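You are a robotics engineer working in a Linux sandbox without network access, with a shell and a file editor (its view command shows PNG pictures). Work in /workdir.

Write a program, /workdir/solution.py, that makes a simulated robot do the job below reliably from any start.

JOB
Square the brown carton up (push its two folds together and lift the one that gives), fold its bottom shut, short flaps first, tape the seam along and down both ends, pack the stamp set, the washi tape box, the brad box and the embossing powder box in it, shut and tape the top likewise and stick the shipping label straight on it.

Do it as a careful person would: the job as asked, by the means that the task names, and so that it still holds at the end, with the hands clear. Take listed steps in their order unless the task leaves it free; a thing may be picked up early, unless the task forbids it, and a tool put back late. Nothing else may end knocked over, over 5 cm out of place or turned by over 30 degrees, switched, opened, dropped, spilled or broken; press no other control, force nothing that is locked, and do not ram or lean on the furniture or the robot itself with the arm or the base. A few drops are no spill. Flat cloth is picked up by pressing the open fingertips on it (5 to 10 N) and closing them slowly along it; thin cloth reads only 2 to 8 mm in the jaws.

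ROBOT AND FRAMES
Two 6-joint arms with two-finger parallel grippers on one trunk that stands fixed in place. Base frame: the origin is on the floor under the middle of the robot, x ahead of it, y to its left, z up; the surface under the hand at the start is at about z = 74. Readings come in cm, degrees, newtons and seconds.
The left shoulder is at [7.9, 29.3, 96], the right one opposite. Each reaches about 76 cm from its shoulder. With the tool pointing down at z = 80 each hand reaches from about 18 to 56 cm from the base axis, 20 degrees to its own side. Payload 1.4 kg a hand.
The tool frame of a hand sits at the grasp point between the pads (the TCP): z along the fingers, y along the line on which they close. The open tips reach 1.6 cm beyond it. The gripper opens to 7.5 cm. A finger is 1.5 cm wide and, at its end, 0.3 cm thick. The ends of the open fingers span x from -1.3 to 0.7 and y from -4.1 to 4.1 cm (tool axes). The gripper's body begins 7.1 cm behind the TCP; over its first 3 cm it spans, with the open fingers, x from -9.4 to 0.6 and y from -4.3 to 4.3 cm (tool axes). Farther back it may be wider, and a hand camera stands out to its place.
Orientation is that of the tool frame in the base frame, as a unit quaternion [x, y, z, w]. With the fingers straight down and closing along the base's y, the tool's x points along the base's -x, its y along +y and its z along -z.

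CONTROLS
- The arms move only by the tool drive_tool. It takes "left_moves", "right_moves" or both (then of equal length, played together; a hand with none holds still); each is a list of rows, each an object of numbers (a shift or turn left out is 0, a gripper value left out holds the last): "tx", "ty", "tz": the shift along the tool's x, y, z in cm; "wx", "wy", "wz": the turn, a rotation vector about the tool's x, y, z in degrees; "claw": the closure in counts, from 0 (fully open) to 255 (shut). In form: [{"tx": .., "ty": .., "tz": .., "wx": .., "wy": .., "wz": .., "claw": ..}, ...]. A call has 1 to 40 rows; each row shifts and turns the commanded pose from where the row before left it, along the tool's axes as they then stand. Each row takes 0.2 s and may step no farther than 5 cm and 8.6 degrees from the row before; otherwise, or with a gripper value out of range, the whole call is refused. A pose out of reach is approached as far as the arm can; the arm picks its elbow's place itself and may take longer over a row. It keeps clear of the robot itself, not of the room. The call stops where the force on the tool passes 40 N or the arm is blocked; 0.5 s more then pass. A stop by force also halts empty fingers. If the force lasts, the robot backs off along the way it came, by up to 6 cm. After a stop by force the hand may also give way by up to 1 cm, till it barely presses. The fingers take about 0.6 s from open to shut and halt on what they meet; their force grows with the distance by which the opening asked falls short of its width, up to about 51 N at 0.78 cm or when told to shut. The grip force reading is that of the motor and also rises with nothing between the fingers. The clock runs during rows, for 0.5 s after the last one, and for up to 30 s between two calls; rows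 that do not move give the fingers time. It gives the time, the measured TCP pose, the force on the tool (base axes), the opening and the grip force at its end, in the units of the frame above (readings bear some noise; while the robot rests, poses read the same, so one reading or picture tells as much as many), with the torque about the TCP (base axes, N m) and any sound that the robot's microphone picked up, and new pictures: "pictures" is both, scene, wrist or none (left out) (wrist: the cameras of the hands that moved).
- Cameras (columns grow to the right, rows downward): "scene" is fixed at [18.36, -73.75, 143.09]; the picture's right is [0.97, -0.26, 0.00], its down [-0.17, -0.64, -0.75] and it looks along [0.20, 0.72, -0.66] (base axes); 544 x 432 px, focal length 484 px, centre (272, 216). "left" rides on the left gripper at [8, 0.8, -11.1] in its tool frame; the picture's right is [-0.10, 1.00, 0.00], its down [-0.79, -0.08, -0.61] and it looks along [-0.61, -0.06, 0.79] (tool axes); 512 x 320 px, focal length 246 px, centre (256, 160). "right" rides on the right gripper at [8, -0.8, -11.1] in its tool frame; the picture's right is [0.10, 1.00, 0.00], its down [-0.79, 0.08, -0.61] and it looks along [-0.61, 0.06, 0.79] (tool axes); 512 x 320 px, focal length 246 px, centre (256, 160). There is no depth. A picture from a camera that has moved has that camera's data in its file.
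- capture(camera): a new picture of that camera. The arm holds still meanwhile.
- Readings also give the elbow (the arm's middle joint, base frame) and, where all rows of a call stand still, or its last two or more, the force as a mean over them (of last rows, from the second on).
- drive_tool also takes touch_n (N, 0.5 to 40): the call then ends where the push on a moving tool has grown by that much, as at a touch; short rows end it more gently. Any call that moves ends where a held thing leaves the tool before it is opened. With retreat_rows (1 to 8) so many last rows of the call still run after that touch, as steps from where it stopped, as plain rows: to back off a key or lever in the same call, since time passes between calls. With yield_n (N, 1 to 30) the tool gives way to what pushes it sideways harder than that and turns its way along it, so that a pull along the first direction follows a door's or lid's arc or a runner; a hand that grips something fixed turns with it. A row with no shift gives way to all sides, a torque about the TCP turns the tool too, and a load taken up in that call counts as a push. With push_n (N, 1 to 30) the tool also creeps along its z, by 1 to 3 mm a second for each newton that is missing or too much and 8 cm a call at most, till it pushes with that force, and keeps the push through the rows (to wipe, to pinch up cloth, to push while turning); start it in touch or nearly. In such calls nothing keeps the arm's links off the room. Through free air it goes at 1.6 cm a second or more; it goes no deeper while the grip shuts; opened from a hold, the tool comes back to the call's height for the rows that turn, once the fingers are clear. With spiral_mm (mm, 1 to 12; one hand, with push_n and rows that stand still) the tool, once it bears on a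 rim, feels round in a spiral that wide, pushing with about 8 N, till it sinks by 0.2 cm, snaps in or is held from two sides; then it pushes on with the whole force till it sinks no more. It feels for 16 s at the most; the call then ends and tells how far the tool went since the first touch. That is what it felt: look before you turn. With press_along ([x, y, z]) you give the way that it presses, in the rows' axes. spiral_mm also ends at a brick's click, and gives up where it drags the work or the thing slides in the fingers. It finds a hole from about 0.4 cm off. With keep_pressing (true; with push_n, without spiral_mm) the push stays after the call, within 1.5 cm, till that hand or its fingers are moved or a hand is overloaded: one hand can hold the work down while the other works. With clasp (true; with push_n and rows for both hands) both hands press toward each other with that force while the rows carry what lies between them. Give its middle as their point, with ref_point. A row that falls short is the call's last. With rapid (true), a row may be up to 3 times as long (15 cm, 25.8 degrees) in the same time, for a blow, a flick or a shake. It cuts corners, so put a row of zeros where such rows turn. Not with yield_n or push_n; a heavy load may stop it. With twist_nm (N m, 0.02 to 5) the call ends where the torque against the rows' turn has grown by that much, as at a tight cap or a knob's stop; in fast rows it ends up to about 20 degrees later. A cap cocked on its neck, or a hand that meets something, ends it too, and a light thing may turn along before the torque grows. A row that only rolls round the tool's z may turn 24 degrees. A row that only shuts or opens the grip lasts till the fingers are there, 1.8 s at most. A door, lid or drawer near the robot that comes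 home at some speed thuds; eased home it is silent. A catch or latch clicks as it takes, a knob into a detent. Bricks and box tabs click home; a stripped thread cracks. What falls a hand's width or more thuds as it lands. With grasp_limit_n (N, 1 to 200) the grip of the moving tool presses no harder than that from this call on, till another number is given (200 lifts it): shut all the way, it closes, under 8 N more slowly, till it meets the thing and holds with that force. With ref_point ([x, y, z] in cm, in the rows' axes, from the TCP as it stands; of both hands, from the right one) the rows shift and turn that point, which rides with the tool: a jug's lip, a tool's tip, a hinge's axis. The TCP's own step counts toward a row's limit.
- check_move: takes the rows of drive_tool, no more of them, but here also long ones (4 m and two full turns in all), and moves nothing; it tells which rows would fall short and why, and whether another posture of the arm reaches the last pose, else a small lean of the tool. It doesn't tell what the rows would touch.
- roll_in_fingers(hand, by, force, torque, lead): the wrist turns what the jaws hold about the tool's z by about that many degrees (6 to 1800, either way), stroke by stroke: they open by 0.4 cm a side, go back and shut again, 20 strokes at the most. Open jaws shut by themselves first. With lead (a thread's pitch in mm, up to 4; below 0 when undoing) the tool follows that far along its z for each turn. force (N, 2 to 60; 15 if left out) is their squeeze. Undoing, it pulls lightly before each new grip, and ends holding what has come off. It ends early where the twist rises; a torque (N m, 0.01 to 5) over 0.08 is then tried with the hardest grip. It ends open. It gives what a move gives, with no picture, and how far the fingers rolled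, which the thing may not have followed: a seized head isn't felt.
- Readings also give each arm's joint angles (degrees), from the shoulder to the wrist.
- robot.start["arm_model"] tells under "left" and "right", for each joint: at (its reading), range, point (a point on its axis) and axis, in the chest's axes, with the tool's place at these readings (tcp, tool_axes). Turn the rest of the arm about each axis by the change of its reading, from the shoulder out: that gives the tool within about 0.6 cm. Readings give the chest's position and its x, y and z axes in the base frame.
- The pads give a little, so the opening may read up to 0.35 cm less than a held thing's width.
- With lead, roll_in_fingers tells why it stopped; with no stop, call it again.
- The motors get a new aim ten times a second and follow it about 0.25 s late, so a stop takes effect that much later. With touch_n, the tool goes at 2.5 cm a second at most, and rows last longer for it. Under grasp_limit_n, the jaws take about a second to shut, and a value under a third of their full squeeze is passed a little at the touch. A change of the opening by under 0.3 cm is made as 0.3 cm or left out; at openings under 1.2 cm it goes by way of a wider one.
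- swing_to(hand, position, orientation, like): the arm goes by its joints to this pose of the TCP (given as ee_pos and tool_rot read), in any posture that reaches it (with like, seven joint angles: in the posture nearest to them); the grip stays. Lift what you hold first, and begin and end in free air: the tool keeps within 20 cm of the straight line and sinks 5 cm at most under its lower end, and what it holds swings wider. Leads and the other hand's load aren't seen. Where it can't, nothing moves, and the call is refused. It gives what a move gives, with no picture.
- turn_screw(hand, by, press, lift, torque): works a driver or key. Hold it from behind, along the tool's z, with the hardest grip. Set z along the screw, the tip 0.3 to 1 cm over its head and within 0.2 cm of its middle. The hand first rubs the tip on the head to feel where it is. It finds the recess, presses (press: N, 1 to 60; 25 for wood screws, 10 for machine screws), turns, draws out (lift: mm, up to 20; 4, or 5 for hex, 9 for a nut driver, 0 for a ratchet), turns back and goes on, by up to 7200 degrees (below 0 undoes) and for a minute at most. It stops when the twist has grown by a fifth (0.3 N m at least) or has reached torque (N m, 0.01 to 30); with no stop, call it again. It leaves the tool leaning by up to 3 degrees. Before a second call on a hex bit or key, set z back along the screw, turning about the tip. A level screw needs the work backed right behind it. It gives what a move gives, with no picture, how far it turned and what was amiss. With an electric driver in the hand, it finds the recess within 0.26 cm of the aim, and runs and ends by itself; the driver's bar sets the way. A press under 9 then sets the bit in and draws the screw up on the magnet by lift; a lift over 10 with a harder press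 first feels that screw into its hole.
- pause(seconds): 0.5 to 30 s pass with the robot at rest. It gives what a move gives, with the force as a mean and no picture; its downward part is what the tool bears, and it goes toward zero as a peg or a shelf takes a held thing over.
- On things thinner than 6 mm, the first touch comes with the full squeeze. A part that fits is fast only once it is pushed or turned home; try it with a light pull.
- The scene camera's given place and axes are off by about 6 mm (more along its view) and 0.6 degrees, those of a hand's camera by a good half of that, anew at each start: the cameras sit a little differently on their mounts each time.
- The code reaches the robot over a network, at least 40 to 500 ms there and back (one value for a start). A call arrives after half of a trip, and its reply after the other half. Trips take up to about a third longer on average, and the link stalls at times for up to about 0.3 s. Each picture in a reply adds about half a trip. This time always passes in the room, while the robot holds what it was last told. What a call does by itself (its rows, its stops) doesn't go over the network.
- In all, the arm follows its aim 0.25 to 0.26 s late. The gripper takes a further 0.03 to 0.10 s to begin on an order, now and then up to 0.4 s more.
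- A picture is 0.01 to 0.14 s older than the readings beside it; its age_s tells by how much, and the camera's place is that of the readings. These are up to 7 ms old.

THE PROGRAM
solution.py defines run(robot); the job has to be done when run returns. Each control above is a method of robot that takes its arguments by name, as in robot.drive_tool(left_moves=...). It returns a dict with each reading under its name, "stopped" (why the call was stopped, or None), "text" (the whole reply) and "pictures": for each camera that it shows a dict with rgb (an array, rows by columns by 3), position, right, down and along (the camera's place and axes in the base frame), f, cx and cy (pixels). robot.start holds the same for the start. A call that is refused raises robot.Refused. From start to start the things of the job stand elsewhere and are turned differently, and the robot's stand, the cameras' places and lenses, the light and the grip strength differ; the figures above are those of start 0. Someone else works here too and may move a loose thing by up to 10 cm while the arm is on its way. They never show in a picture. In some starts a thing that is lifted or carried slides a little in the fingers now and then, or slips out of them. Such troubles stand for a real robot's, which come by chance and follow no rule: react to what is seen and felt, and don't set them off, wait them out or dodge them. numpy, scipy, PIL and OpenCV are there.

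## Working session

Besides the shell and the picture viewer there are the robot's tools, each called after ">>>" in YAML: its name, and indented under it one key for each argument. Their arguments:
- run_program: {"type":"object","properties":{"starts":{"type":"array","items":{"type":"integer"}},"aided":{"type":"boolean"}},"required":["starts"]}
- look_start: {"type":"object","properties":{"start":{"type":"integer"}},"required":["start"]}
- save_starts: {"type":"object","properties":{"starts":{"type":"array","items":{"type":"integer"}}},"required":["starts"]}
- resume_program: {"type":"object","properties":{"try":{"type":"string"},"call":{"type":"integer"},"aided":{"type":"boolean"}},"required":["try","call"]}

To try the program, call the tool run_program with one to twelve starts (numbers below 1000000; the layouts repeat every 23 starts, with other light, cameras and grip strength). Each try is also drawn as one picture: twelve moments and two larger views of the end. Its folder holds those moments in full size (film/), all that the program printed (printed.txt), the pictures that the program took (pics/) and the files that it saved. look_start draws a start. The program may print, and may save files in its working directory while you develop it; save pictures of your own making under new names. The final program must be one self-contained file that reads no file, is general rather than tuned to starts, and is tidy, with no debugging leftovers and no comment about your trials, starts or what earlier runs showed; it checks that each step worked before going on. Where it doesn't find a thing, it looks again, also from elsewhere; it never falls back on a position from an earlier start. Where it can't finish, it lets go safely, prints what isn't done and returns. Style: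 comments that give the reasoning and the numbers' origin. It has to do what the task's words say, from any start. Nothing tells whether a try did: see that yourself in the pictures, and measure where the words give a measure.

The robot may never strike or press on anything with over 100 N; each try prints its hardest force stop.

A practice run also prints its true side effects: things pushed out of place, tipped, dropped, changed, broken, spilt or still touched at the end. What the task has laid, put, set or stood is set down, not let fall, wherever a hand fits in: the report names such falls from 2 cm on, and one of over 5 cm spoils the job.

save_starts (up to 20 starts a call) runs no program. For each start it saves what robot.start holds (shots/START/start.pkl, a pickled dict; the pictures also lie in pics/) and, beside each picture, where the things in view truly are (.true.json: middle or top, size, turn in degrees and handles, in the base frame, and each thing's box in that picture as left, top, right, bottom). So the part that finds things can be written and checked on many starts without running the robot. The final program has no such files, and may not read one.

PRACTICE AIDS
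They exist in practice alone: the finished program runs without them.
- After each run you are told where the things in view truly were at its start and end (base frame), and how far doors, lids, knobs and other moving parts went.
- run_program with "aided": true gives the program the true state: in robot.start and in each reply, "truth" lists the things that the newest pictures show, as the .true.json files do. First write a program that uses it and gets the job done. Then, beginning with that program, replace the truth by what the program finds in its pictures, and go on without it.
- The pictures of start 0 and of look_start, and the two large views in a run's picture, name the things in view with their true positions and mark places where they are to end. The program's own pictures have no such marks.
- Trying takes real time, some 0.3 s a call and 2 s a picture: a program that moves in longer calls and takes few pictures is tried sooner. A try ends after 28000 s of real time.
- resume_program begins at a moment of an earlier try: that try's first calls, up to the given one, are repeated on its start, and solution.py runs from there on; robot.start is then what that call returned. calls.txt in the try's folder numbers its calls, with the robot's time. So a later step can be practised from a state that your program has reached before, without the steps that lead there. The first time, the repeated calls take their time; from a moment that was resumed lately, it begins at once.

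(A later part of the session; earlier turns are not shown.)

>>> run_program:
  starts: [90,94]
  aided: true

```text
start 90: the program ran to its end; ended at 1513 s after 804 calls; force stops 0; side effects: none; picture: runs/145_start90/film.png
truly, at the start (base frame, cm): brown carton middle [40.6, -6.4, 74.2], turned -80.0 degrees; stamp set middle [37.6, 12.7, 75.5], turned 8.0 degrees; brown carton inside top [36.5, -7.1, 81.3], turned -80.0 degrees; washi tape box middle [36.7, 21.0, 75.9], turned 9.0 degrees; brad box middle [50.7, 10.2, 75.2], turned 174.0 degrees; embossing powder box middle [53.7, 18.4, 75.7], turned -105.0 degrees; shipping label middle [69.9, 17.0, 81.5], turned -82.0 degrees; brown carton front bottom flap middle [32.4, -7.8, 74.2], turned to 0.0 degrees (shut 90.0, open 0.0); brown carton left bottom flap middle [32.2, -4.8, 74.8], turned to 0.0 degrees (shut 90.0, open 0.0); brown carton back bottom flap middle [34.8, -21.6, 75.1], turned to 0.0 degrees (shut 90.0, open 0.0); brown carton left wall middle [40.1, -3.4, 74.8], turned to 2.0 degrees (shut 90.0, open 0.0); brown carton right bottom flap middle [35.7, -24.5, 74.4], turned to -0.0 degrees (shut 90.0, open 0.0); brown carton back wall middle [43.0, -20.2, 75.1], turned to 178.0 degrees (shut 90.0, open 0.0); brown carton right wall middle [43.5, -23.2, 74.4], turned to 2.0 degrees (shut 90.0, open 0.0); brown carton left top flap middle [48.0, -2.1, 74.8], turned to 0.0 degrees (shut 90.0, open 0.0); brown carton front top flap middle [48.9, -5.0, 74.2], turned to 0.0 degrees (shut 90.0, open 0.0)
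truly, at the end (base frame, cm): brown carton middle [48.6, -18.4, 79.0], turned -77.0 degrees; stamp set middle [47.1, -25.1, 76.2], turned -75.0 degrees; brown carton inside top [41.6, -20.0, 74.8], turned -77.0 degrees; washi tape box middle [38.8, -20.6, 76.5], turned 102.0 degrees; brad box middle [41.1, -27.1, 75.9], turned 102.0 degrees; embossing powder box middle [44.4, -18.1, 76.3], turned -75.0 degrees; shipping label middle [69.9, 17.0, 81.5], turned -82.0 degrees; brown carton back top flap middle [34.8, -22.3, 87.4], turned to -0.2 degrees (shut 90.0, open 0.0); brown carton front top flap middle [48.7, -18.4, 87.4], turned to -1.5 degrees (shut 90.0, open 0.0); brown carton right top flap middle [44.4, -31.5, 86.8], turned to -20.8 degrees (shut 90.0, open 0.0); brown carton left top flap middle [39.0, -9.1, 86.7], turned to -21.8 degrees (shut 90.0, open 0.0); brown carton back wall middle [34.8, -22.3, 79.0], turned to 92.7 degrees (shut 90.0, open 0.0); brown carton right wall middle [44.0, -30.2, 79.0], turned to 87.3 degrees (shut 90.0, open 0.0); brown carton left wall middle [39.4, -10.4, 79.0], turned to 87.3 degrees (shut 90.0, open 0.0); brown carton right bottom flap middle [43.1, -26.8, 74.5], turned to 89.7 degrees (shut 90.0, open 0.0); brown carton back bottom flap middle [38.3, -21.4, 74.2], turned to 90.0 degrees (shut 90.0, open 0.0)
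truly, parts that move: brown carton front bottom flap turns from 90 (shut) to 0 (open) degrees: 0 at the start, -1.6 to 90.5 on the way, 90 at the end; brown carton left bottom flap turns from 90 (shut) to 0 (open) degrees: 0 at the start, 0 to 157.2 on the way, 89.7 at the end; brown carton back bottom flap turns from 90 (shut) to 0 (open) degrees: 0 at the start, -1 to 90.6 on the way, 90 at the end; brown carton left wall turns from 90 (shut) to 0 (open) degrees: 2 at the start, 2 to 135 on the way, 87.3 at the end; brown carton right bottom flap turns from 90 (shut) to 0 (open) degrees: -0 at the start, -0 to 161.5 on the way, 89.7 at the end; brown carton back wall turns from 90 (shut) to 0 (open) degrees: 178 at the start, 45 to 178 on the way, 92.7 at the end; brown carton right wall turns from 90 (shut) to 0 (open) degrees: 2 at the start, 2 to 135 on the way, 87.3 at the end; brown carton left top flap turns from 90 (shut) to 0 (open) degrees: 0 at the start, -55 to 0 on the way, -21.8 at the end
recover in brad # 533
recover in embos # 681
recover in embos # 715

start 94: the program ran to its end; ended at 1542 s after 629 calls; force stops 0; side effects: none; picture: runs/145_start94/film.png
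truly, at the start (base frame, cm): brown carton middle [29.1, -13.9, 74.2], turned -68.0 degrees; stamp set middle [29.1, 4.6, 75.5], turned 161.0 degrees; brown carton inside top [25.3, -15.5, 81.3], turned -68.0 degrees; washi tape box middle [23.1, 16.6, 75.9], turned -5.0 degrees; brad box middle [41.5, 8.3, 75.2], turned -69.0 degrees; embossing powder box middle [49.5, -10.8, 75.7], turned -55.0 degrees; shipping label middle [53.1, 12.2, 81.5], turned -93.0 degrees; brown carton back wall middle [34.5, -26.9, 75.1], turned to 178.0 degrees (shut 90.0, open 0.0); brown carton back bottom flap middle [26.7, -30.1, 75.1], turned to 0.0 degrees (shut 90.0, open 0.0); brown carton back top flap middle [42.2, -23.7, 75.1], turned to 0.0 degrees (shut 90.0, open 0.0); brown carton front bottom flap middle [21.4, -17.1, 74.2], turned to 0.0 degrees (shut 90.0, open 0.0); brown carton left wall middle [28.0, -11.1, 74.8], turned to 2.0 degrees (shut 90.0, open 0.0); brown carton left bottom flap middle [20.6, -14.2, 74.8], turned to 0.0 degrees (shut 90.0, open 0.0); brown carton front top flap middle [36.9, -10.7, 74.2], turned to 0.0 degrees (shut 90.0, open 0.0); brown carton left top flap middle [35.4, -8.1, 74.8], turned to 0.0 degrees (shut 90.0, open 0.0); red tape gun middle [37.4, -46.9, 76.9], turned 10.0 degrees
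truly, at the end (base frame, cm): brown carton middle [40.0, -15.2, 79.0], turned -80.0 degrees; stamp set middle [29.1, 4.6, 75.5], turned 161.0 degrees; washi tape box middle [23.1, 16.6, 75.9], turned -5.0 degrees; brad box middle [41.5, 8.3, 75.2], turned -69.0 degrees; embossing powder box middle [49.6, -10.8, 75.7], turned -55.0 degrees; shipping label middle [53.1, 12.2, 81.5], turned -93.0 degrees; brown carton right top flap middle [34.8, -26.7, 87.0], turned to 0.7 degrees (shut 90.0, open 0.0); brown carton back top flap middle [26.0, -18.3, 87.4], turned to 1.0 degrees (shut 90.0, open 0.0); brown carton right wall middle [34.8, -26.8, 79.0], turned to 88.1 degrees (shut 90.0, open 0.0); brown carton back wall middle [25.9, -18.3, 79.0], turned to 91.9 degrees (shut 90.0, open 0.0); brown carton right bottom flap middle [34.1, -23.3, 74.8], turned to 93.6 degrees (shut 90.0, open 0.0); brown carton front top flap middle [39.9, -15.2, 87.4], turned to 1.5 degrees (shut 90.0, open 0.0); red tape gun middle [38.0, -52.4, 76.9], turned 21.0 degrees; brown carton back bottom flap middle [29.4, -17.6, 74.2], turned to 90.3 degrees (shut 90.0, open 0.0); brown carton left top flap middle [31.1, -6.8, 87.0], turned to 1.2 degrees (shut 90.0, open 0.0); brown carton front bottom flap middle [36.5, -15.9, 74.2], turned to 90.4 degrees (shut 90.0, open 0.0)
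truly, parts that move: brown carton back wall turns from 90 (shut) to 0 (open) degrees: 178 at the start, 45 to 178 on the way, 91.9 at the end; brown carton back bottom flap turns from 90 (shut) to 0 (open) degrees: 0 at the start, -3.5 to 90.6 on the way, 90.3 at the end; brown carton back top flap turns from 90 (shut) to 0 (open) degrees: 0 at the start, -0.6 to 2 on the way, 1 at the end; brown carton front bottom flap turns from 90 (shut) to 0 (open) degrees: 0 at the start, -1.9 to 90.6 on the way, 90.4 at the end; brown carton left wall turns from 90 (shut) to 0 (open) degrees: 2 at the start, 2 to 135 on the way, 88.1 at the end; brown carton left bottom flap turns from 90 (shut) to 0 (open) degrees: 0 at the start, 0 to 156.8 on the way, 92.5 at the end; brown carton front top flap turns from 90 (shut) to 0 (open) degrees: 0 at the start, -1.5 to 2.4 on the way, 1.5 at the end; brown carton left top flap turns from 90 (shut) to 0 (open) degrees: 0 at the start, 0 to 2.6 on the way, 1.2 at the end
recover in over # 437
recover in over # 459
recover in over # 481
recover in over # 503
recover in spread # 525
recover in spread # 564
recover in spread # 586
recover in spread # 608
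recover in spread # 621
FAILED 8 he hands have room")
<run_path>.NoRoom: no place for the carton where the hands have room
```

```bash
cd /workdir; sed -n '/MARK spread/,$p' runs/145_start90/log.txt | grep -v "confirm\|reach\|check\|seize\|inside" | cut -c1-260; echo =======; sed -n '/MARK shut1/,$p' runs/145_start94/log.txt | grep -v "confirm\|reach\|seize\|inside\| gun \| roll " | cut -c1-200
```

```text
   real 19 s cpu 8 MARK spread 379 t 803.8
#383 relay stamp [37.7 12.8 7.3] 56 8 (left ((-15 0 0) 3.4) ([38.6 8.5 -30.0] 0)) 3.2 
#415 watch C(42.4,-14.1,-4.0 s90) 0.35 [0.0 -24.0 0.0 -24.0] true(42.3,-13.8,79.0,-3.9) s87 b:93/95/90/90 t:-26/-24/-0/1
#423 slot stamp [-0.1 -0.1 0.1] 
     true(42.3,-13.8,79.0,-3.9) s87 b:93/90/90/90 t:-26/-24/-0/1 [('stamp', [3.1, -2.7, -2.3], -94.0)]
   real 43 s cpu 6 MARK stamp 427 t 887.1
#431 relay washi [36.8 20.9 9.3] 112 8 (left ((0 0 0) 4.0) ([36.1 11.0 0.0] 0)) 4.0 
#465 watch C(42.5,-14.1,-4.5 s90) 0.39 [0.0 -24.0 0.0 -24.0] true(42.3,-13.8,79.0,-3.9) s87 b:93/90/90/90 t:-26/-24/-0/1
#470 slot washi [-0.2 0.0 0.0] 
     true(42.3,-13.8,79.0,-3.9) s87 b:91/90/90/90 t:-26/-24/-0/1 [('stamp', [3.1, -2.7, -3.0], -94.0), ('washi', [-2.9, 1.2, -2.1], 86.0)]
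   real 42 s cpu 6 MARK washi 474 t 963.4
#478 relay brad  [50.9 10.0 -4.8] 57 8 (left ((-15 0 0) 3.6) ([41.1 8.5 -30.0] 0)) 2.2 
#513 watch C(42.4,-14.0,-3.7 s90) 0.37 [0.0 -24.0 0.0 -24.0] true(42.2,-13.8,79.0,-4.2) s87 b:90/90/90/90 t:-26/-24/-0/1
#519 slot brad  [-0.1 -0.2 1.6] 
     true(42.2,-13.8,79.0,-4.2) s87 b:90/90/90/90 t:-26/-24/-0/0 [('stamp', [3.1, -2.7, -3.0], -93.0), ('washi', [-3.0, 0.8, -2.4], 87.0), ('brad ', [-2.5, -6.6, -1.9], 86.0)]
#523 slot brad  [-0.2 -0.1 1.7] 
     true(42.0,-13.8,79.0,-5.6) s87 b:90/90/90/90 t:-26/-24/-0/-0 [('stamp', [2.6, -2.7, -3.0], -93.0), ('washi', [-3.4, 0.8, -2.2], 86.0), ('brad ', [-3.2, -6.5, -1.9], 86.0)]
#527 slot brad  [0.2 -0.2 3.5] 
     true(42.0,-13.8,79.0,-5.6) s87 b:90/90/90/90 t:-26/-24/-0/-0 [('stamp', [2.6, -2.7, -3.0], -93.0), ('washi', [-3.4, 0.5, -2.1], 86.0), ('brad ', [-1.6, -6.5, 0.0], 87.0)]
#531 slot brad  [-0.1 -0.2 3.4] 
     true(41.8,-13.7,79.0,-7.1) s87 b:90/90/90/90 t:-26/-24/-0/-0 [('stamp', [2.1, -2.7, -3.0], -93.0), ('washi', [-4.0, 0.5, -2.2], 86.0), ('brad ', [-3.5, -6.5, 0.0], 87.0)]
Trying again: the brad box does not go down
#549 watch C(41.1,-13.7,-2.4 s90) 0.44 [0.0 -24.0 0.0 -24.0] true(41.1,-13.7,79.0,-3.4) s87 b:90/90/90/90 t:-25/-24/-0/-0
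#556 bring -11.9 C(42.0,-20.0,15.0 s90) 4.0 
#565 clamp 20.6 ((38 15) (38 15)) [0.3 0.0 0.3] [-0.8 0.2 -0.5] 
#566 carried true(42.1,-19.7,79.7,12.8) s87 b:90/90/90/90 t:-17/-21/-0/-0
#567 carried true(42.5,-19.9,79.1,13.4) s87 b:90/90/90/90 t:-19/-20/-0/-0
#574 watch C(42.7,-20.0,14.0 s90) 0.31 [0.0 -24.0 0.0 -24.0] true(42.5,-19.9,79.0,13.6) s87 b:90/90/90/90 t:-19/-19/-0/-0
#579 end washi -2.5 2.7 592 
     true(42.5,-19.9,79.0,13.6) s87 b:90/90/90/90 t:-19/-19/-0/-0 [('stamp', [3.2, -2.7, -3.0], -76.0), ('washi', [-2.9, 0.6, -2.7], 104.0)]
#582 down [0.0 0.1 0.1] 
#583 shoved [-0.1 0.1 0.1] 
     true(42.5,-19.9,79.0,13.6) s87 b:90/90/90/90 t:-19/-19/-0/-0 [('stamp', [3.2, -2.7, -3.0], -76.0), ('washi', [-3.0, 3.9, -2.6], 105.0)]
#588 end washi -2.6 -0.3 422 
     true(42.5,-19.9,79.0,13.6) s87 b:90/90/90/90 t:-19/-21/-0/-0 [('stamp', [3.2, -2.7, -3.0], -76.0), ('washi', [-3.0, 3.9, -2.6], 105.0)]
#594 watch C(42.7,-20.1,14.2 s90) 0.36 [0.0 -24.0 0.0 -24.0] true(42.5,-19.9,79.0,13.6) s87 b:90/90/90/90 t:-19/-21/-0/-0
#613 watch C(42.6,-20.2,14.3 s90) 0.33 [0.0 -24.0 0.0 -24.0] true(42.5,-19.9,79.0,13.6) s87 b:90/90/90/90 t:-19/-21/-0/-0
#618 slot brad  [-0.1 0.2 0.1] 
     true(42.5,-19.9,79.0,13.6) s87 b:90/90/90/90 t:-19/-21/-1/-0 [('stamp', [3.2, -2.5, -3.0], -75.0), ('washi', [-3.0, 4.0, -2.5], 105.0), ('brad ', [-2.5, -5.9, -3.0], 104.0)]
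   real 148 s cpu 30 MARK brad 622 t 1216.4
#626 relay embos [53.8 18.6 75.5] 66 8 (left ((0 0 0) 2.6) ([41.1 6.0 -60.0] 0)) 3.6 
#659 watch C(41.6,-20.1,14.5 s90) 0.33 [0.0 -24.0 0.0 -24.0] true(41.4,-20.0,79.0,14.2) s87 b:90/90/90/90 t:-19/-21/-1/-0
#666 slot embos [-0.3 -0.1 2.0] 
     true(41.4,-20.0,79.0,14.2) s87 b:90/90/90/90 t:-19/-21/-1/-0 [('stamp', [4.2, -2.8, -3.0], -79.0), ('washi', [-2.8, 4.0, -2.6], 104.0), ('brad ', [-2.3, -6.1, -3.2], 103.0), ('embos', [2.9, 2.8, 0.2], -75.0)]
#670 slot embos [-0.4 0.0 2.1] 
     true(41.4,-20.0,79.0,14.2) s87 b:90/90/90/90 t:-19/-21/-1/-0 [('stamp', [4.3, -2.8, -3.0], -79.0), ('washi', [-2.8, 4.0, -2.6], 104.0), ('brad ', [-2.3, -6.1, -3.2], 103.0), ('embos', [3.4, 3.0, 0.3], -75.0)]
#675 slot embos [-0.4 0.0 1.8] 
     true(41.4,-20.0,79.0,14.2) s87 b:90/90/90/90 t:-19/-21/-1/-0 [('stamp', [4.3, -2.8, -3.0], -79.0), ('washi', [-2.8, 4.0, -2.6], 104.0), ('brad ', [-2.3, -6.1, -3.2], 103.0), ('embos', [2.2, 2.8, -0.1], -75.0)]
#679 slot embos [-0.3 0.1 2.1] 
     true(41.5,-20.0,79.0,13.9) s87 b:90/90/90/90 t:-19/-21/-2/-0 [('stamp', [4.5, -2.9, -3.0], -78.0), ('washi', [-2.7, 4.0, -2.6], 103.0), ('brad ', [-2.3, -6.1, -3.2], 103.0), ('embos', [4.0, 2.9, 0.3], -75.0)]
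Trying again: the embossing powder box does not go down
#697 watch C(41.7,-19.9,14.4 s90) 0.34 [0.0 -24.0 0.0 -24.0] true(41.5,-20.0,79.0,13.9) s87 b:90/90/90/90 t:-19/-21/-2/-0
#709 end stamp 3.4 0.7 501 
     true(41.5,-20.0,79.0,13.9) s87 b:90/90/90/90 t:-19/-21/-2/-0 [('stamp', [4.3, -3.2, -3.0], -78.0), ('washi', [-2.9, 3.9, -2.6], 103.0), ('brad ', [-2.4, -6.3, -3.2], 103.0)]
#727 watch C(41.6,-20.1,14.5 s90) 0.38 [0.0 -24.0 0.0 -24.0] true(41.5,-20.0,79.0,13.9) s87 b:90/90/90/90 t:-19/-21/-2/-0
#739 end stamp 3.4 0.95 516 
     true(41.5,-20.0,79.0,13.9) s87 b:90/90/90/90 t:-19/-21/-2/-0 [('stamp', [4.3, -3.1, -3.0], -78.0), ('washi', [-2.8, 4.0, -2.6], 103.0), ('brad ', [-2.3, -6.1, -3.2], 103.0)]
#742 down [-0.1 -0.0 -0.1] 
#743 shoved [-0.1 0.3 -0.1] 
     true(41.5,-20.1,79.0,13.4) s87 b:90/90/90/90 t:-19/-21/-2/-0 [('stamp', [4.2, -5.9, -3.0], -78.0), ('washi', [-2.8, 3.9, -2.6], 103.0), ('brad ', [-2.4, -6.2, -3.2], 103.0)]
#748 end stamp 3.4 -2.0 278 
     true(41.5,-20.1,79.0,13.4) s87 b:90/90/90/90 t:-19/-21/-2/-0 [('stamp', [4.2, -5.9, -3.0], -78.0), ('washi', [-2.8, 3.9, -2.6], 103.0), ('brad ', [-2.4, -6.2, -3.2], 103.0)]
#754 watch C(41.8,-20.2,13.6 s90) 0.39 [0.0 -24.0 0.0 -24.0] true(41.5,-20.1,79.0,13.4) s87 b:90/90/90/90 t:-19/-21/-2/-0
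#769 watch C(41.8,-20.2,13.1 s90) 0.34 [0.0 -24.0 0.0 -24.0] true(41.5,-20.1,79.0,13.4) s87 b:90/90/90/90 t:-19/-21/-2/-0
#776 slot embos [-0.3 -0.0 -0.3] 
     true(41.5,-20.1,79.0,13.4) s87 b:90/90/90/90 t:-19/-21/-2/-0 [('stamp', [4.3, -5.6, -3.0], -78.0), ('washi', [-2.9, 4.0, -2.6], 103.0), ('brad ', [-2.3, -6.1, -3.2], 103.0), ('embos', [3.0, 2.8, -2.2], -76.0)]
#778 slid [-0.2 0.2 -0.3] 
   real 149 s cpu 24 MARK embos 781 t 1486.5
#786 end washi -3.1 7.7 630 
     true(41.6,-20.2,79.0,13.1) s87 b:90/90/90/90 t:-19/-21/-2/-0 [('stamp', [4.0, -5.8, -3.0], -75.0), ('washi', [-3.3, 4.1, -2.6], 99.0), ('brad ', [-2.3, -6.2, -3.2], 102.0), ('embos', [3.1, 1.6, -2.9], -75.0)]
#789 down [0.0 0.2 0.5] 
#790 shoved [0.2 0.7 0.4] 
     true(41.7,-20.3,79.0,13.1) s87 b:90/90/90/90 t:-22/-21/-2/-0 [('stamp', [4.1, -5.9, -3.0], -75.0), ('washi', [-3.0, 0.3, -2.7], 102.0), ('brad ', [-2.2, -6.5, -3.2], 102.0), ('embos', [3.1, 1.5, -2.9], -75.0)]
#797 end washi -2.8 3.7 541 
     true(41.7,-20.3,79.0,13.1) s87 b:90/90/90/90 t:-22/-21/-2/-0 [('stamp', [4.1, -5.9, -3.0], -75.0), ('washi', [-3.0, 0.3, -2.7], 102.0), ('brad ', [-2.2, -6.5, -3.2], 102.0), ('embos', [3.1, 1.5, -2.9], -75.0)]
#803 end embos 3.2 4.7 495 
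     true(41.7,-20.3,79.0,13.1) s87 b:90/90/90/90 t:-22/-21/-2/-0 [('stamp', [4.1, -5.9, -3.0], -75.0), ('washi', [-3.0, 0.3, -2.7], 102.0), ('brad ', [-2.2, -6.5, -3.2], 102.0), ('embos', [3.1, 1.5, -2.9], -75.0)]
   real 17 s cpu 4 MARK closed 804 t 1509.0
=======
   real 172 s cpu 56 MARK shut1 284 t 613.3
#284 bring -3.0 C(42.0,-22.0,35.0 s90) 2.0 
#288 check C(37.1,-12.4,24.3 s90) 0.3 0.97 
#293 clamp 21.0 ((38 15) (30 45)) [-0.2 0.4 -0.3] [0.1 0.2 -0.0] 
#294 carried true(41.6,-21.4,86.8,35.0) s88 b:95/97/53/53 t:1/0/1/1
#295 carried true(41.4,-21.2,85.9,34.8) s88 b:95/97/53/53 t:1/0/1/1
#302 watch C(41.5,-21.3,34.6 s90) 0.4 [54.0 93.0 54.0 93.0] true(41.5,-21.2,85.9,35.0) s88 b:95/97/53/53 t:1/0/1/1
#323 watch C(41.6,-21.3,34.8 s90) 0.37 [54.0 93.0 54.0 93.0] true(41.5,-21.2,85.9,35.0) s88 b:95/97/53/53 t:1/0/1/1
#327 check C(41.2,-20.8,34.5 s90) 0.48 0.97 
#328 press [0.3 0.3 0.1] 
   >>#335 ['heard: rip']
   >>#336 ['heard: rip, rip']
   >>#338 ['heard: rip']
   >>#339 ['heard: rip']
   >>#340 ['heard: rip']
#341 press [-0.1 0.1 -0.0] 
#343 press [0.1 0.2 0.2] 
   >>#345 ['heard: rip']
   >>#346 ['heard: rip']
   >>#347 ['heard: rip']
   >>#348 ['heard: rip']
   >>#350 ['heard: rip, rip']
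#350 heard (rip rip rip rip rip rip rip rip rip rip rip) 
   >>#351 ['heard: rip']
   >>#352 ['heard: snap']
#353 press [0.1 0.2 -0.4] 
#369 watch C(42.9,-22.5,38.6 s90) 0.38 [90.0 93.0 90.0 93.0] true(42.9,-22.0,85.9,39.0) s88 b:95/96/90/91 t:1/0/-0/1
#369 bare [0.0 0.0 1.0] [23.7 17.9 19.4 18.6 21.3 19.2 19.7 21.7 21.0 21.3 21.5 21.4 22.0 21.6 21.8 20.6 20.6 22.5 22.9] 
#369 bare [0.0 1.0 0.0] [23.1 22.5 20.3 19.9] 
#369 bare [-0.0 -1.0 -0.0] [nan nan nan nan] 
   real 147 s cpu 25 MARK taped1 369 t 838.9
   real 0 s cpu 0 MARK flip 369 t 838.9
#369 bring -35.7 C(38.0,-14.0,5.0 s90) 2.8 
#374 check C(43.0,-22.2,40.1 s90) 0.39 0.97 
#378 clamp 21.1 ((38 15) (24 45)) [-0.3 0.5 -0.1] [0.1 0.2 -0.2] 
#379 carried true(37.8,-13.0,86.7,5.3) s88 b:95/96/90/90 t:1/0/-0/1
#380 carried true(37.6,-13.2,85.9,4.2) s88 b:95/96/90/90 t:1/0/-0/1
#387 watch C(37.8,-13.3,4.1 s90) 0.35 [0.0 0.0 0.0 0.0] true(37.7,-13.2,85.9,4.5) s88 b:95/96/90/90 t:1/0/-0/1
#391 check C(37.5,-13.3,5.0 s90) 0.27 0.99 
#395 clamp 20.9 ((38 35) (38 55)) [-0.2 0.4 -0.2] [0.0 0.2 0.0] 
#396 carried true(32.3,-13.7,88.0,4.5) s88 b:95/96/90/90 t:1/0/-0/1
#397 carried true(38.7,-13.3,81.7,6.2) s88 b:94/96/90/90 t:0/1/-0/1
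#404 watch C(39.0,-13.7,5.6 s90) 0.4 [0.0 0.0 0.0 0.0] true(38.8,-13.3,81.3,5.9) s88 b:94/95/90/90 t:0/1/-0/1
#409 check C(39.1,-14.3,5.1 s90) 0.33 0.99 
#413 clamp 20.9 ((38 25) (38 55)) [-0.1 0.4 -0.0] [-0.1 0.2 -0.1] 
#414 carried true(34.2,-13.5,83.0,5.9) s88 b:94/95/90/90 t:0/1/-0/1
#415 carried true(38.5,-13.2,80.6,5.3) s88 b:94/94/90/90 t:0/1/-0/1
#422 watch C(36.0,-14.2,4.6 s90) 0.11 [0.0 0.0 0.0 0.0] true(38.5,-13.2,80.6,5.3) s88 b:93/94/90/90 t:0/1/-0/1
#427 watch C(36.3,-14.4,5.5 s90) 0.065 [0.0 0.0 0.0 0.0] true(38.5,-13.2,80.6,5.3) s88 b:93/94/90/90 t:0/1/-0/1
#432 watch C(36.1,-14.1,5.1 s90) 0.088 [0.0 0.0 0.0 0.0] true(38.5,-13.2,80.6,5.3) s88 b:93/94/90/90 t:0/1/-0/1
#437 watch C(37.9,-14.0,6.9 s90) 0.14 [0.0 0.0 0.0 0.0] true(38.5,-13.2,80.6,5.3) s88 b:93/94/90/90 t:0/1/-0/1
Trying again: cannot make out the carton
#444 watch C(38.7,-14.0,5.5 s90) 0.14 [0.0 0.0 0.0 0.0] true(38.5,-13.2,80.6,5.3) s88 b:93/94/90/90 t:0/1/-0/1
#449 watch C(37.3,-13.9,5.4 s90) 0.14 [0.0 0.0 0.0 0.0] true(38.5,-13.2,80.6,5.3) s88 b:93/94/90/90 t:0/1/-0/1
#454 watch C(36.3,-14.2,5.1 s90) 0.1 [0.0 0.0 0.0 0.0] true(38.5,-13.2,80.6,5.3) s88 b:93/94/90/90 t:0/1/-0/1
#459 watch C(38.0,-13.9,8.4 s90) 0.15 [0.0 0.0 0.0 0.0] true(38.5,-13.2,80.6,5.3) s88 b:93/94/90/90 t:0/1/-0/1
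Trying again: cannot make out the carton
#466 watch C(46.8,-9.8,-37.0 s90) 0.1 [0.0 0.0 0.0 0.0] true(38.5,-13.2,80.6,5.3) s88 b:93/94/90/90 t:0/1/-0/1
#471 watch C(36.3,-14.2,5.9 s90) 0.13 [0.0 0.0 0.0 0.0] true(38.5,-13.2,80.6,5.3) s88 b:93/94/90/90 t:0/1/-0/1
#476 watch C(42.1,-15.2,-2.5 s90) 0.12 [0.0 0.0 0.0 0.0] true(38.5,-13.2,80.6,5.3) s88 b:93/94/90/90 t:0/1/-0/1
#481 watch C(39.9,-14.8,-3.6 s90) 0.077 [0.0 0.0 0.0 0.0] true(38.5,-13.2,80.6,5.3) s88 b:93/94/90/90 t:0/1/-0/1
Trying again: cannot make out the carton
#488 watch C(36.2,-14.1,5.5 s90) 0.084 [0.0 0.0 0.0 0.0] true(38.5,-13.2,80.6,5.3) s88 b:93/94/90/90 t:0/1/-0/1
#493 watch C(38.7,-13.3,6.0 s90) 0.15 [0.0 0.0 0.0 0.0] true(38.5,-13.2,80.6,5.3) s88 b:93/94/90/90 t:0/1/-0/1
#498 watch C(36.3,-14.3,4.1 s90) 0.087 [0.0 0.0 0.0 0.0] true(38.5,-13.2,80.6,5.3) s88 b:93/94/90/90 t:0/1/-0/1
#503 watch C(44.9,-14.4,1.9 s90) 0.14 [0.0 0.0 0.0 0.0] true(38.5,-13.2,80.6,5.3) s88 b:93/94/90/90 t:0/1/-0/1
Trying again: cannot make out the carton
#510 watch C(36.2,-14.0,5.4 s90) 0.085 [0.0 0.0 0.0 0.0] true(38.5,-13.2,80.6,5.3) s88 b:93/94/90/90 t:0/1/-0/1
#515 watch C(38.8,-14.3,4.4 s90) 0.16 [0.0 0.0 0.0 0.0] true(38.5,-13.2,80.6,5.3) s88 b:93/94/90/90 t:0/1/-0/1
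#520 watch C(37.7,-14.2,4.2 s90) 0.11 [0.0 0.0 0.0 0.0] true(38.5,-13.2,80.6,5.3) s88 b:93/94/90/90 t:0/1/-0/1
#525 watch C(58.3,-7.9,0.8 s90) 0.27 [0.0 0.0 0.0 0.0] true(38.5,-13.2,80.6,5.3) s88 b:93/94/90/90 t:0/1/-0/1
   real 399 s cpu 229 MARK over 525 t 1282.3
#525 bring -71.7 None -inf 
#525 nudge (left -89.2 ([-10.3 -4.6 -1.0] 6) (70 75 -90) C(58.4,-12.6,16.3 s90)) -0.79 
Trying again: no place for the carton where the hands have room
Trying again: cannot find the embossing powder box
#571 watch C(58.5,-8.3,-3.7 s90) 0.078 [0.0 0.0 0.0 0.0] true(38.2,-15.1,80.6,1.7) s88 b:92/94/90/90 t:1/1/-0/1
#576 watch C(76.5,-16.1,-37.3 s90) 0.087 [0.0 0.0 0.0 0.0] true(38.2,-15.1,80.6,1.7) s88 b:92/94/90/90 t:1/1/-0/1
#581 watch C(74.0,-19.7,-5.4 s90) 0.18 [0.0 0.0 0.0 0.0] true(38.2,-15.1,80.6,1.7) s88 b:92/94/90/90 t:1/1/-0/1
#586 watch C(77.5,-13.6,-25.8 s90) 0.15 [0.0 0.0 0.0 0.0] true(38.2,-15.1,80.6,1.7) s88 b:92/94/90/90 t:1/1/-0/1
Trying again: cannot make out the carton
#593 watch C(70.5,-12.9,-30.5 s90) 0.11 [0.0 0.0 0.0 0.0] true(38.2,-15.1,80.6,1.7) s88 b:92/94/90/90 t:1/1/-0/1
#598 watch C(58.2,-9.4,0.1 s90) 0.088 [0.0 0.0 0.0 0.0] true(38.2,-15.1,80.6,1.7) s88 b:92/94/90/90 t:1/1/-0/1
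#603 watch C(67.0,-9.5,-6.2 s90) 0.16 [0.0 0.0 0.0 0.0] true(38.2,-15.1,80.6,1.7) s88 b:92/94/90/90 t:1/1/-0/1
#608 watch C(67.7,-9.4,-3.4 s90) 0.19 [0.0 0.0 0.0 0.0] true(38.2,-15.1,80.6,1.7) s88 b:92/94/90/90 t:1/1/-0/1
#608 bring -136.9 None -inf 
#608 nudge (left -93.4 ([-10.3 -4.6 -1.0] 6) (35 75 90) C(67.4,-14.1,12.1 s90)) -1.8 
Trying again: no place for the carton where the hands have room
#618 pull embos [50.0 -11.3 -58.0] ([-10.0 0.0 0.0] left (25 0 90)) 3.3 
Trying again: the embossing powder box is not where it was
#626 watch C(74.5,-15.5,-29.1 s90) 0.27 [0.0 0.0 0.0 0.0] true(36.3,-15.9,79.8,-8.1) s88 b:92/94/90/90 t:1/1/2/1
#626 bring -195.1 None -inf 
#626 nudge (left -119.1 ([-10.3 -4.6 -1.0] 6) (70 75 -90) C(72.2,-19.7,-13.6 s90)) -22.4 
.done+=1; print('   real %.0f s cpu %.0f'%(time.time()-t,time.process_time()-c),end=' '); b.robot.mark(name,b)
                                          ~~~~~~~^^^^^^^^^^^^
  File "solution.py", line 2815, in retry
    return step()
  File "solution.py", line 2801, in open_wide
    self.bring(lambda carton: min(self.rate_packing(carton), self.plan_shorts(carton, 40)[1]), (15, 5, 25), V(40, -20))
    ~~~~~~~~~~^^^^^^^^^^^^^^^^^^^^^^^^^^^^^^^^^^^^^^^^^^^^^^^^^^^^^^^^^^^^^^^^^^^^^^^^^^^^^^^^^^^^^^^^^^^^^^^^^^^^^^^^^
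  File "solution.py", line 1787, in bring
    raise NoRoom("no place for the carton where the hands have room")
<run_path>.NoRoom: no place for the carton where the hands have room
```

```bash
cd /workdir; sed -n '/^def cut_up/,$p' src/d_see.py; sed -n '/def ridges/,/^def /p' src/d_see.py; sed -n '/^class Carton/,$p' src/c_things.py
```

```text
    def ridges(self, blur):
        """For each bearing, how near a sharp straight edge is: 1 on it, 0 from `blur` pixels off."""
        if blur in self._ridges:
            return self._ridges[blur]
        maps = []
        for ridge in find_ridges(self.rgb) if blur == 1 else self.ridges(1):
            for k in range(blur - 1):
                wider = cv2.dilate(ridge, cv2.getStructuringElement((cv2.MORPH_CROSS, cv2.MORPH_RECT)[k % 2], (3, 3)))
                ridge = cv2.max(ridge, cv2.subtract(wider, 255 // blur))
            maps.append(ridge)
        return self._ridges.setdefault(blur, np.array(maps))

    def along(self, maps, pieces):
        """How well each piece lies on an edge, from -0.2 to 0.8; 0 where it is not in view."""
        a, b = np.moveaxis(self.project(pieces), -2, 0)
        d = b - a
        bearing = np.round(np.arctan2(d[..., 1], d[..., 0]) * BEARINGS / np.pi).astype(int) % BEARINGS
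        v, u = self.index((a + b) / 2)
        seen = (self.hidden[v, u] == 0) & (np.abs(d).max(-1) > 2)
        return (maps[bearing, v, u] / 255 - 0.2) * seen, seen


def area(pixels):
class Carton:
    """The carton's frame: x across, y along, z to the end in hand, from the middle of its four walls.

    Walls and flaps count +x, +y, -x, -y; flaps[0] are those at +z. Flap angles count inward from
    the wall's plane, and `shear` is the angle between the walls: 90 when it is square.
    """

    def __init__(self, p, R, shear=90.0):
        self.p, self.R, self.shear, self.flaps = p, R, shear, np.zeros((2, 4))

    def panels(self):
        """The walls, then the flaps, in the card's middle: each a corner and its two sides."""
        across = WIDTH / 2 * V(sin(self.shear), -cos(self.shear), 0)
        corners = [i * across + j * LENGTH / 2 * Y for i, j in ((1, -1), (1, 1), (-1, 1), (-1, -1), (1, -1))]
        walls, flaps = [], [[], []]
        for k, (a, b) in enumerate(zip(corners, corners[1:])):
            along = unit(b - a)
            out = np.cross(along, Z)
            walls.append([a + out * CARD / 2 - HEIGHT / 2 * Z, b - a, HEIGHT * Z])
            slot = 0.35 * along
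            for end, up in enumerate((Z, -Z)):
                c, s = cos(self.flaps[end, k]), sin(self.flaps[end, k])
                hinge = a + slot + (HEIGHT / 2 - 0.4 * (k % 2)) * up
                flaps[end].append([hinge + (c * out + s * up) * CARD / 2, b - a - 2 * slot, FLAP * (c * up - s * out)])
        panels = np.array(walls + flaps[0] + flaps[1]) @ self.R.T
        panels[:, 0] += self.p
        return panels

    def is_tube(self):
        """Opened, but with no pair of short flaps folded in to keep it square."""
        return self.shear > 20 and self.flaps[:, 1::2].min(axis=1).max() < 35

    def corners(self):
        a, u, v = self.panels().transpose(1, 0, 2)
        return np.vstack([a, a + u, a + v, a + u + v])

    def moved(self, spot, R):
        """A copy with other axes that rests on the table at the spot."""
        other = Carton(V(*spot[:2], 0), R, self.shear)
        other.flaps = self.flaps.copy()
        other.p[2] = TABLE + CARD / 2 - other.corners()[:, 2].min()
        return other

    def placed(self, spot, yaw):
        return self.moved(spot, Rz(yaw - heading(self.R)) @ self.R)

    def folded(self, first, *angles):
        """A copy with the upper long flaps (first = 0) or short flaps (1) at these angles."""
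        other = self.moved(self.p, self.R)
        other.flaps[0, first::2] = angles
        return other

    def sheared(self, shear):
        """A copy that lies on the same wall, opened to another angle."""
        shift = WIDTH / 2 * (cos(self.shear) - cos(shear)) * self.R[:, 1]
        return Carton(O, self.R, shear).moved(self.p + shift, self.R)

    def skewed(self, shear):
        """A standing copy with another angle between its walls, of which the short ones keep their direction."""
        other = self.placed(self.p, heading(self.R) + self.shear - shear)
        other.shear = shear
        return other

    def balls(self):
        return np.insert(self.edges()[0][:, 0], 3, CARD / 2, axis=1)

    def boxes(self):
        return [Box(a + (u + v) / 2, frame(np.cross(u, v), u), (norm(u), norm(v), CARD)) for a, u, v in self.panels()]

    def edges(self):
        """The panels' edges cut into pieces of about 2 cm, and the panel that each belongs to."""
        pieces, owners = [], []
        for k, (a, u, v) in enumerate(self.panels()):
            shut = k >= 4 and self.flaps.flat[k - 4] > 89 and k % 2 == 0  # then the tape hides its edge
            for start, side in [(a, v)] if k < 4 else [(a, v), (a + u, v), (a, u), (a + v, u)][:4 - shut]:
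                pieces += cut_up(start, side)
                owners += [k] * (len(pieces) - len(owners))
        return np.array(pieces), np.array(owners)

    def hides(self, eye, points, owners):
        """Which of the points a panel other than their own hides from the eye."""
        hidden = np.zeros(len(points), bool)
        for k, (a, u, v) in enumerate(self.panels()):
            normal = unit(np.cross(u, v))
            share = ((a - points) @ normal) / ((eye - points) @ normal + 1e-9)
            hits = points + share[:, None] * (eye - points) - a - (u + v) / 2
            inside = (np.abs(hits @ unit(u)) < norm(u) / 2 - 0.25) & (np.abs(hits @ unit(v)) < norm(v) / 2 - 0.25)
            hidden |= inside & (share > 0.002) & (share < 1) & (owners != k)
        return hidden
```

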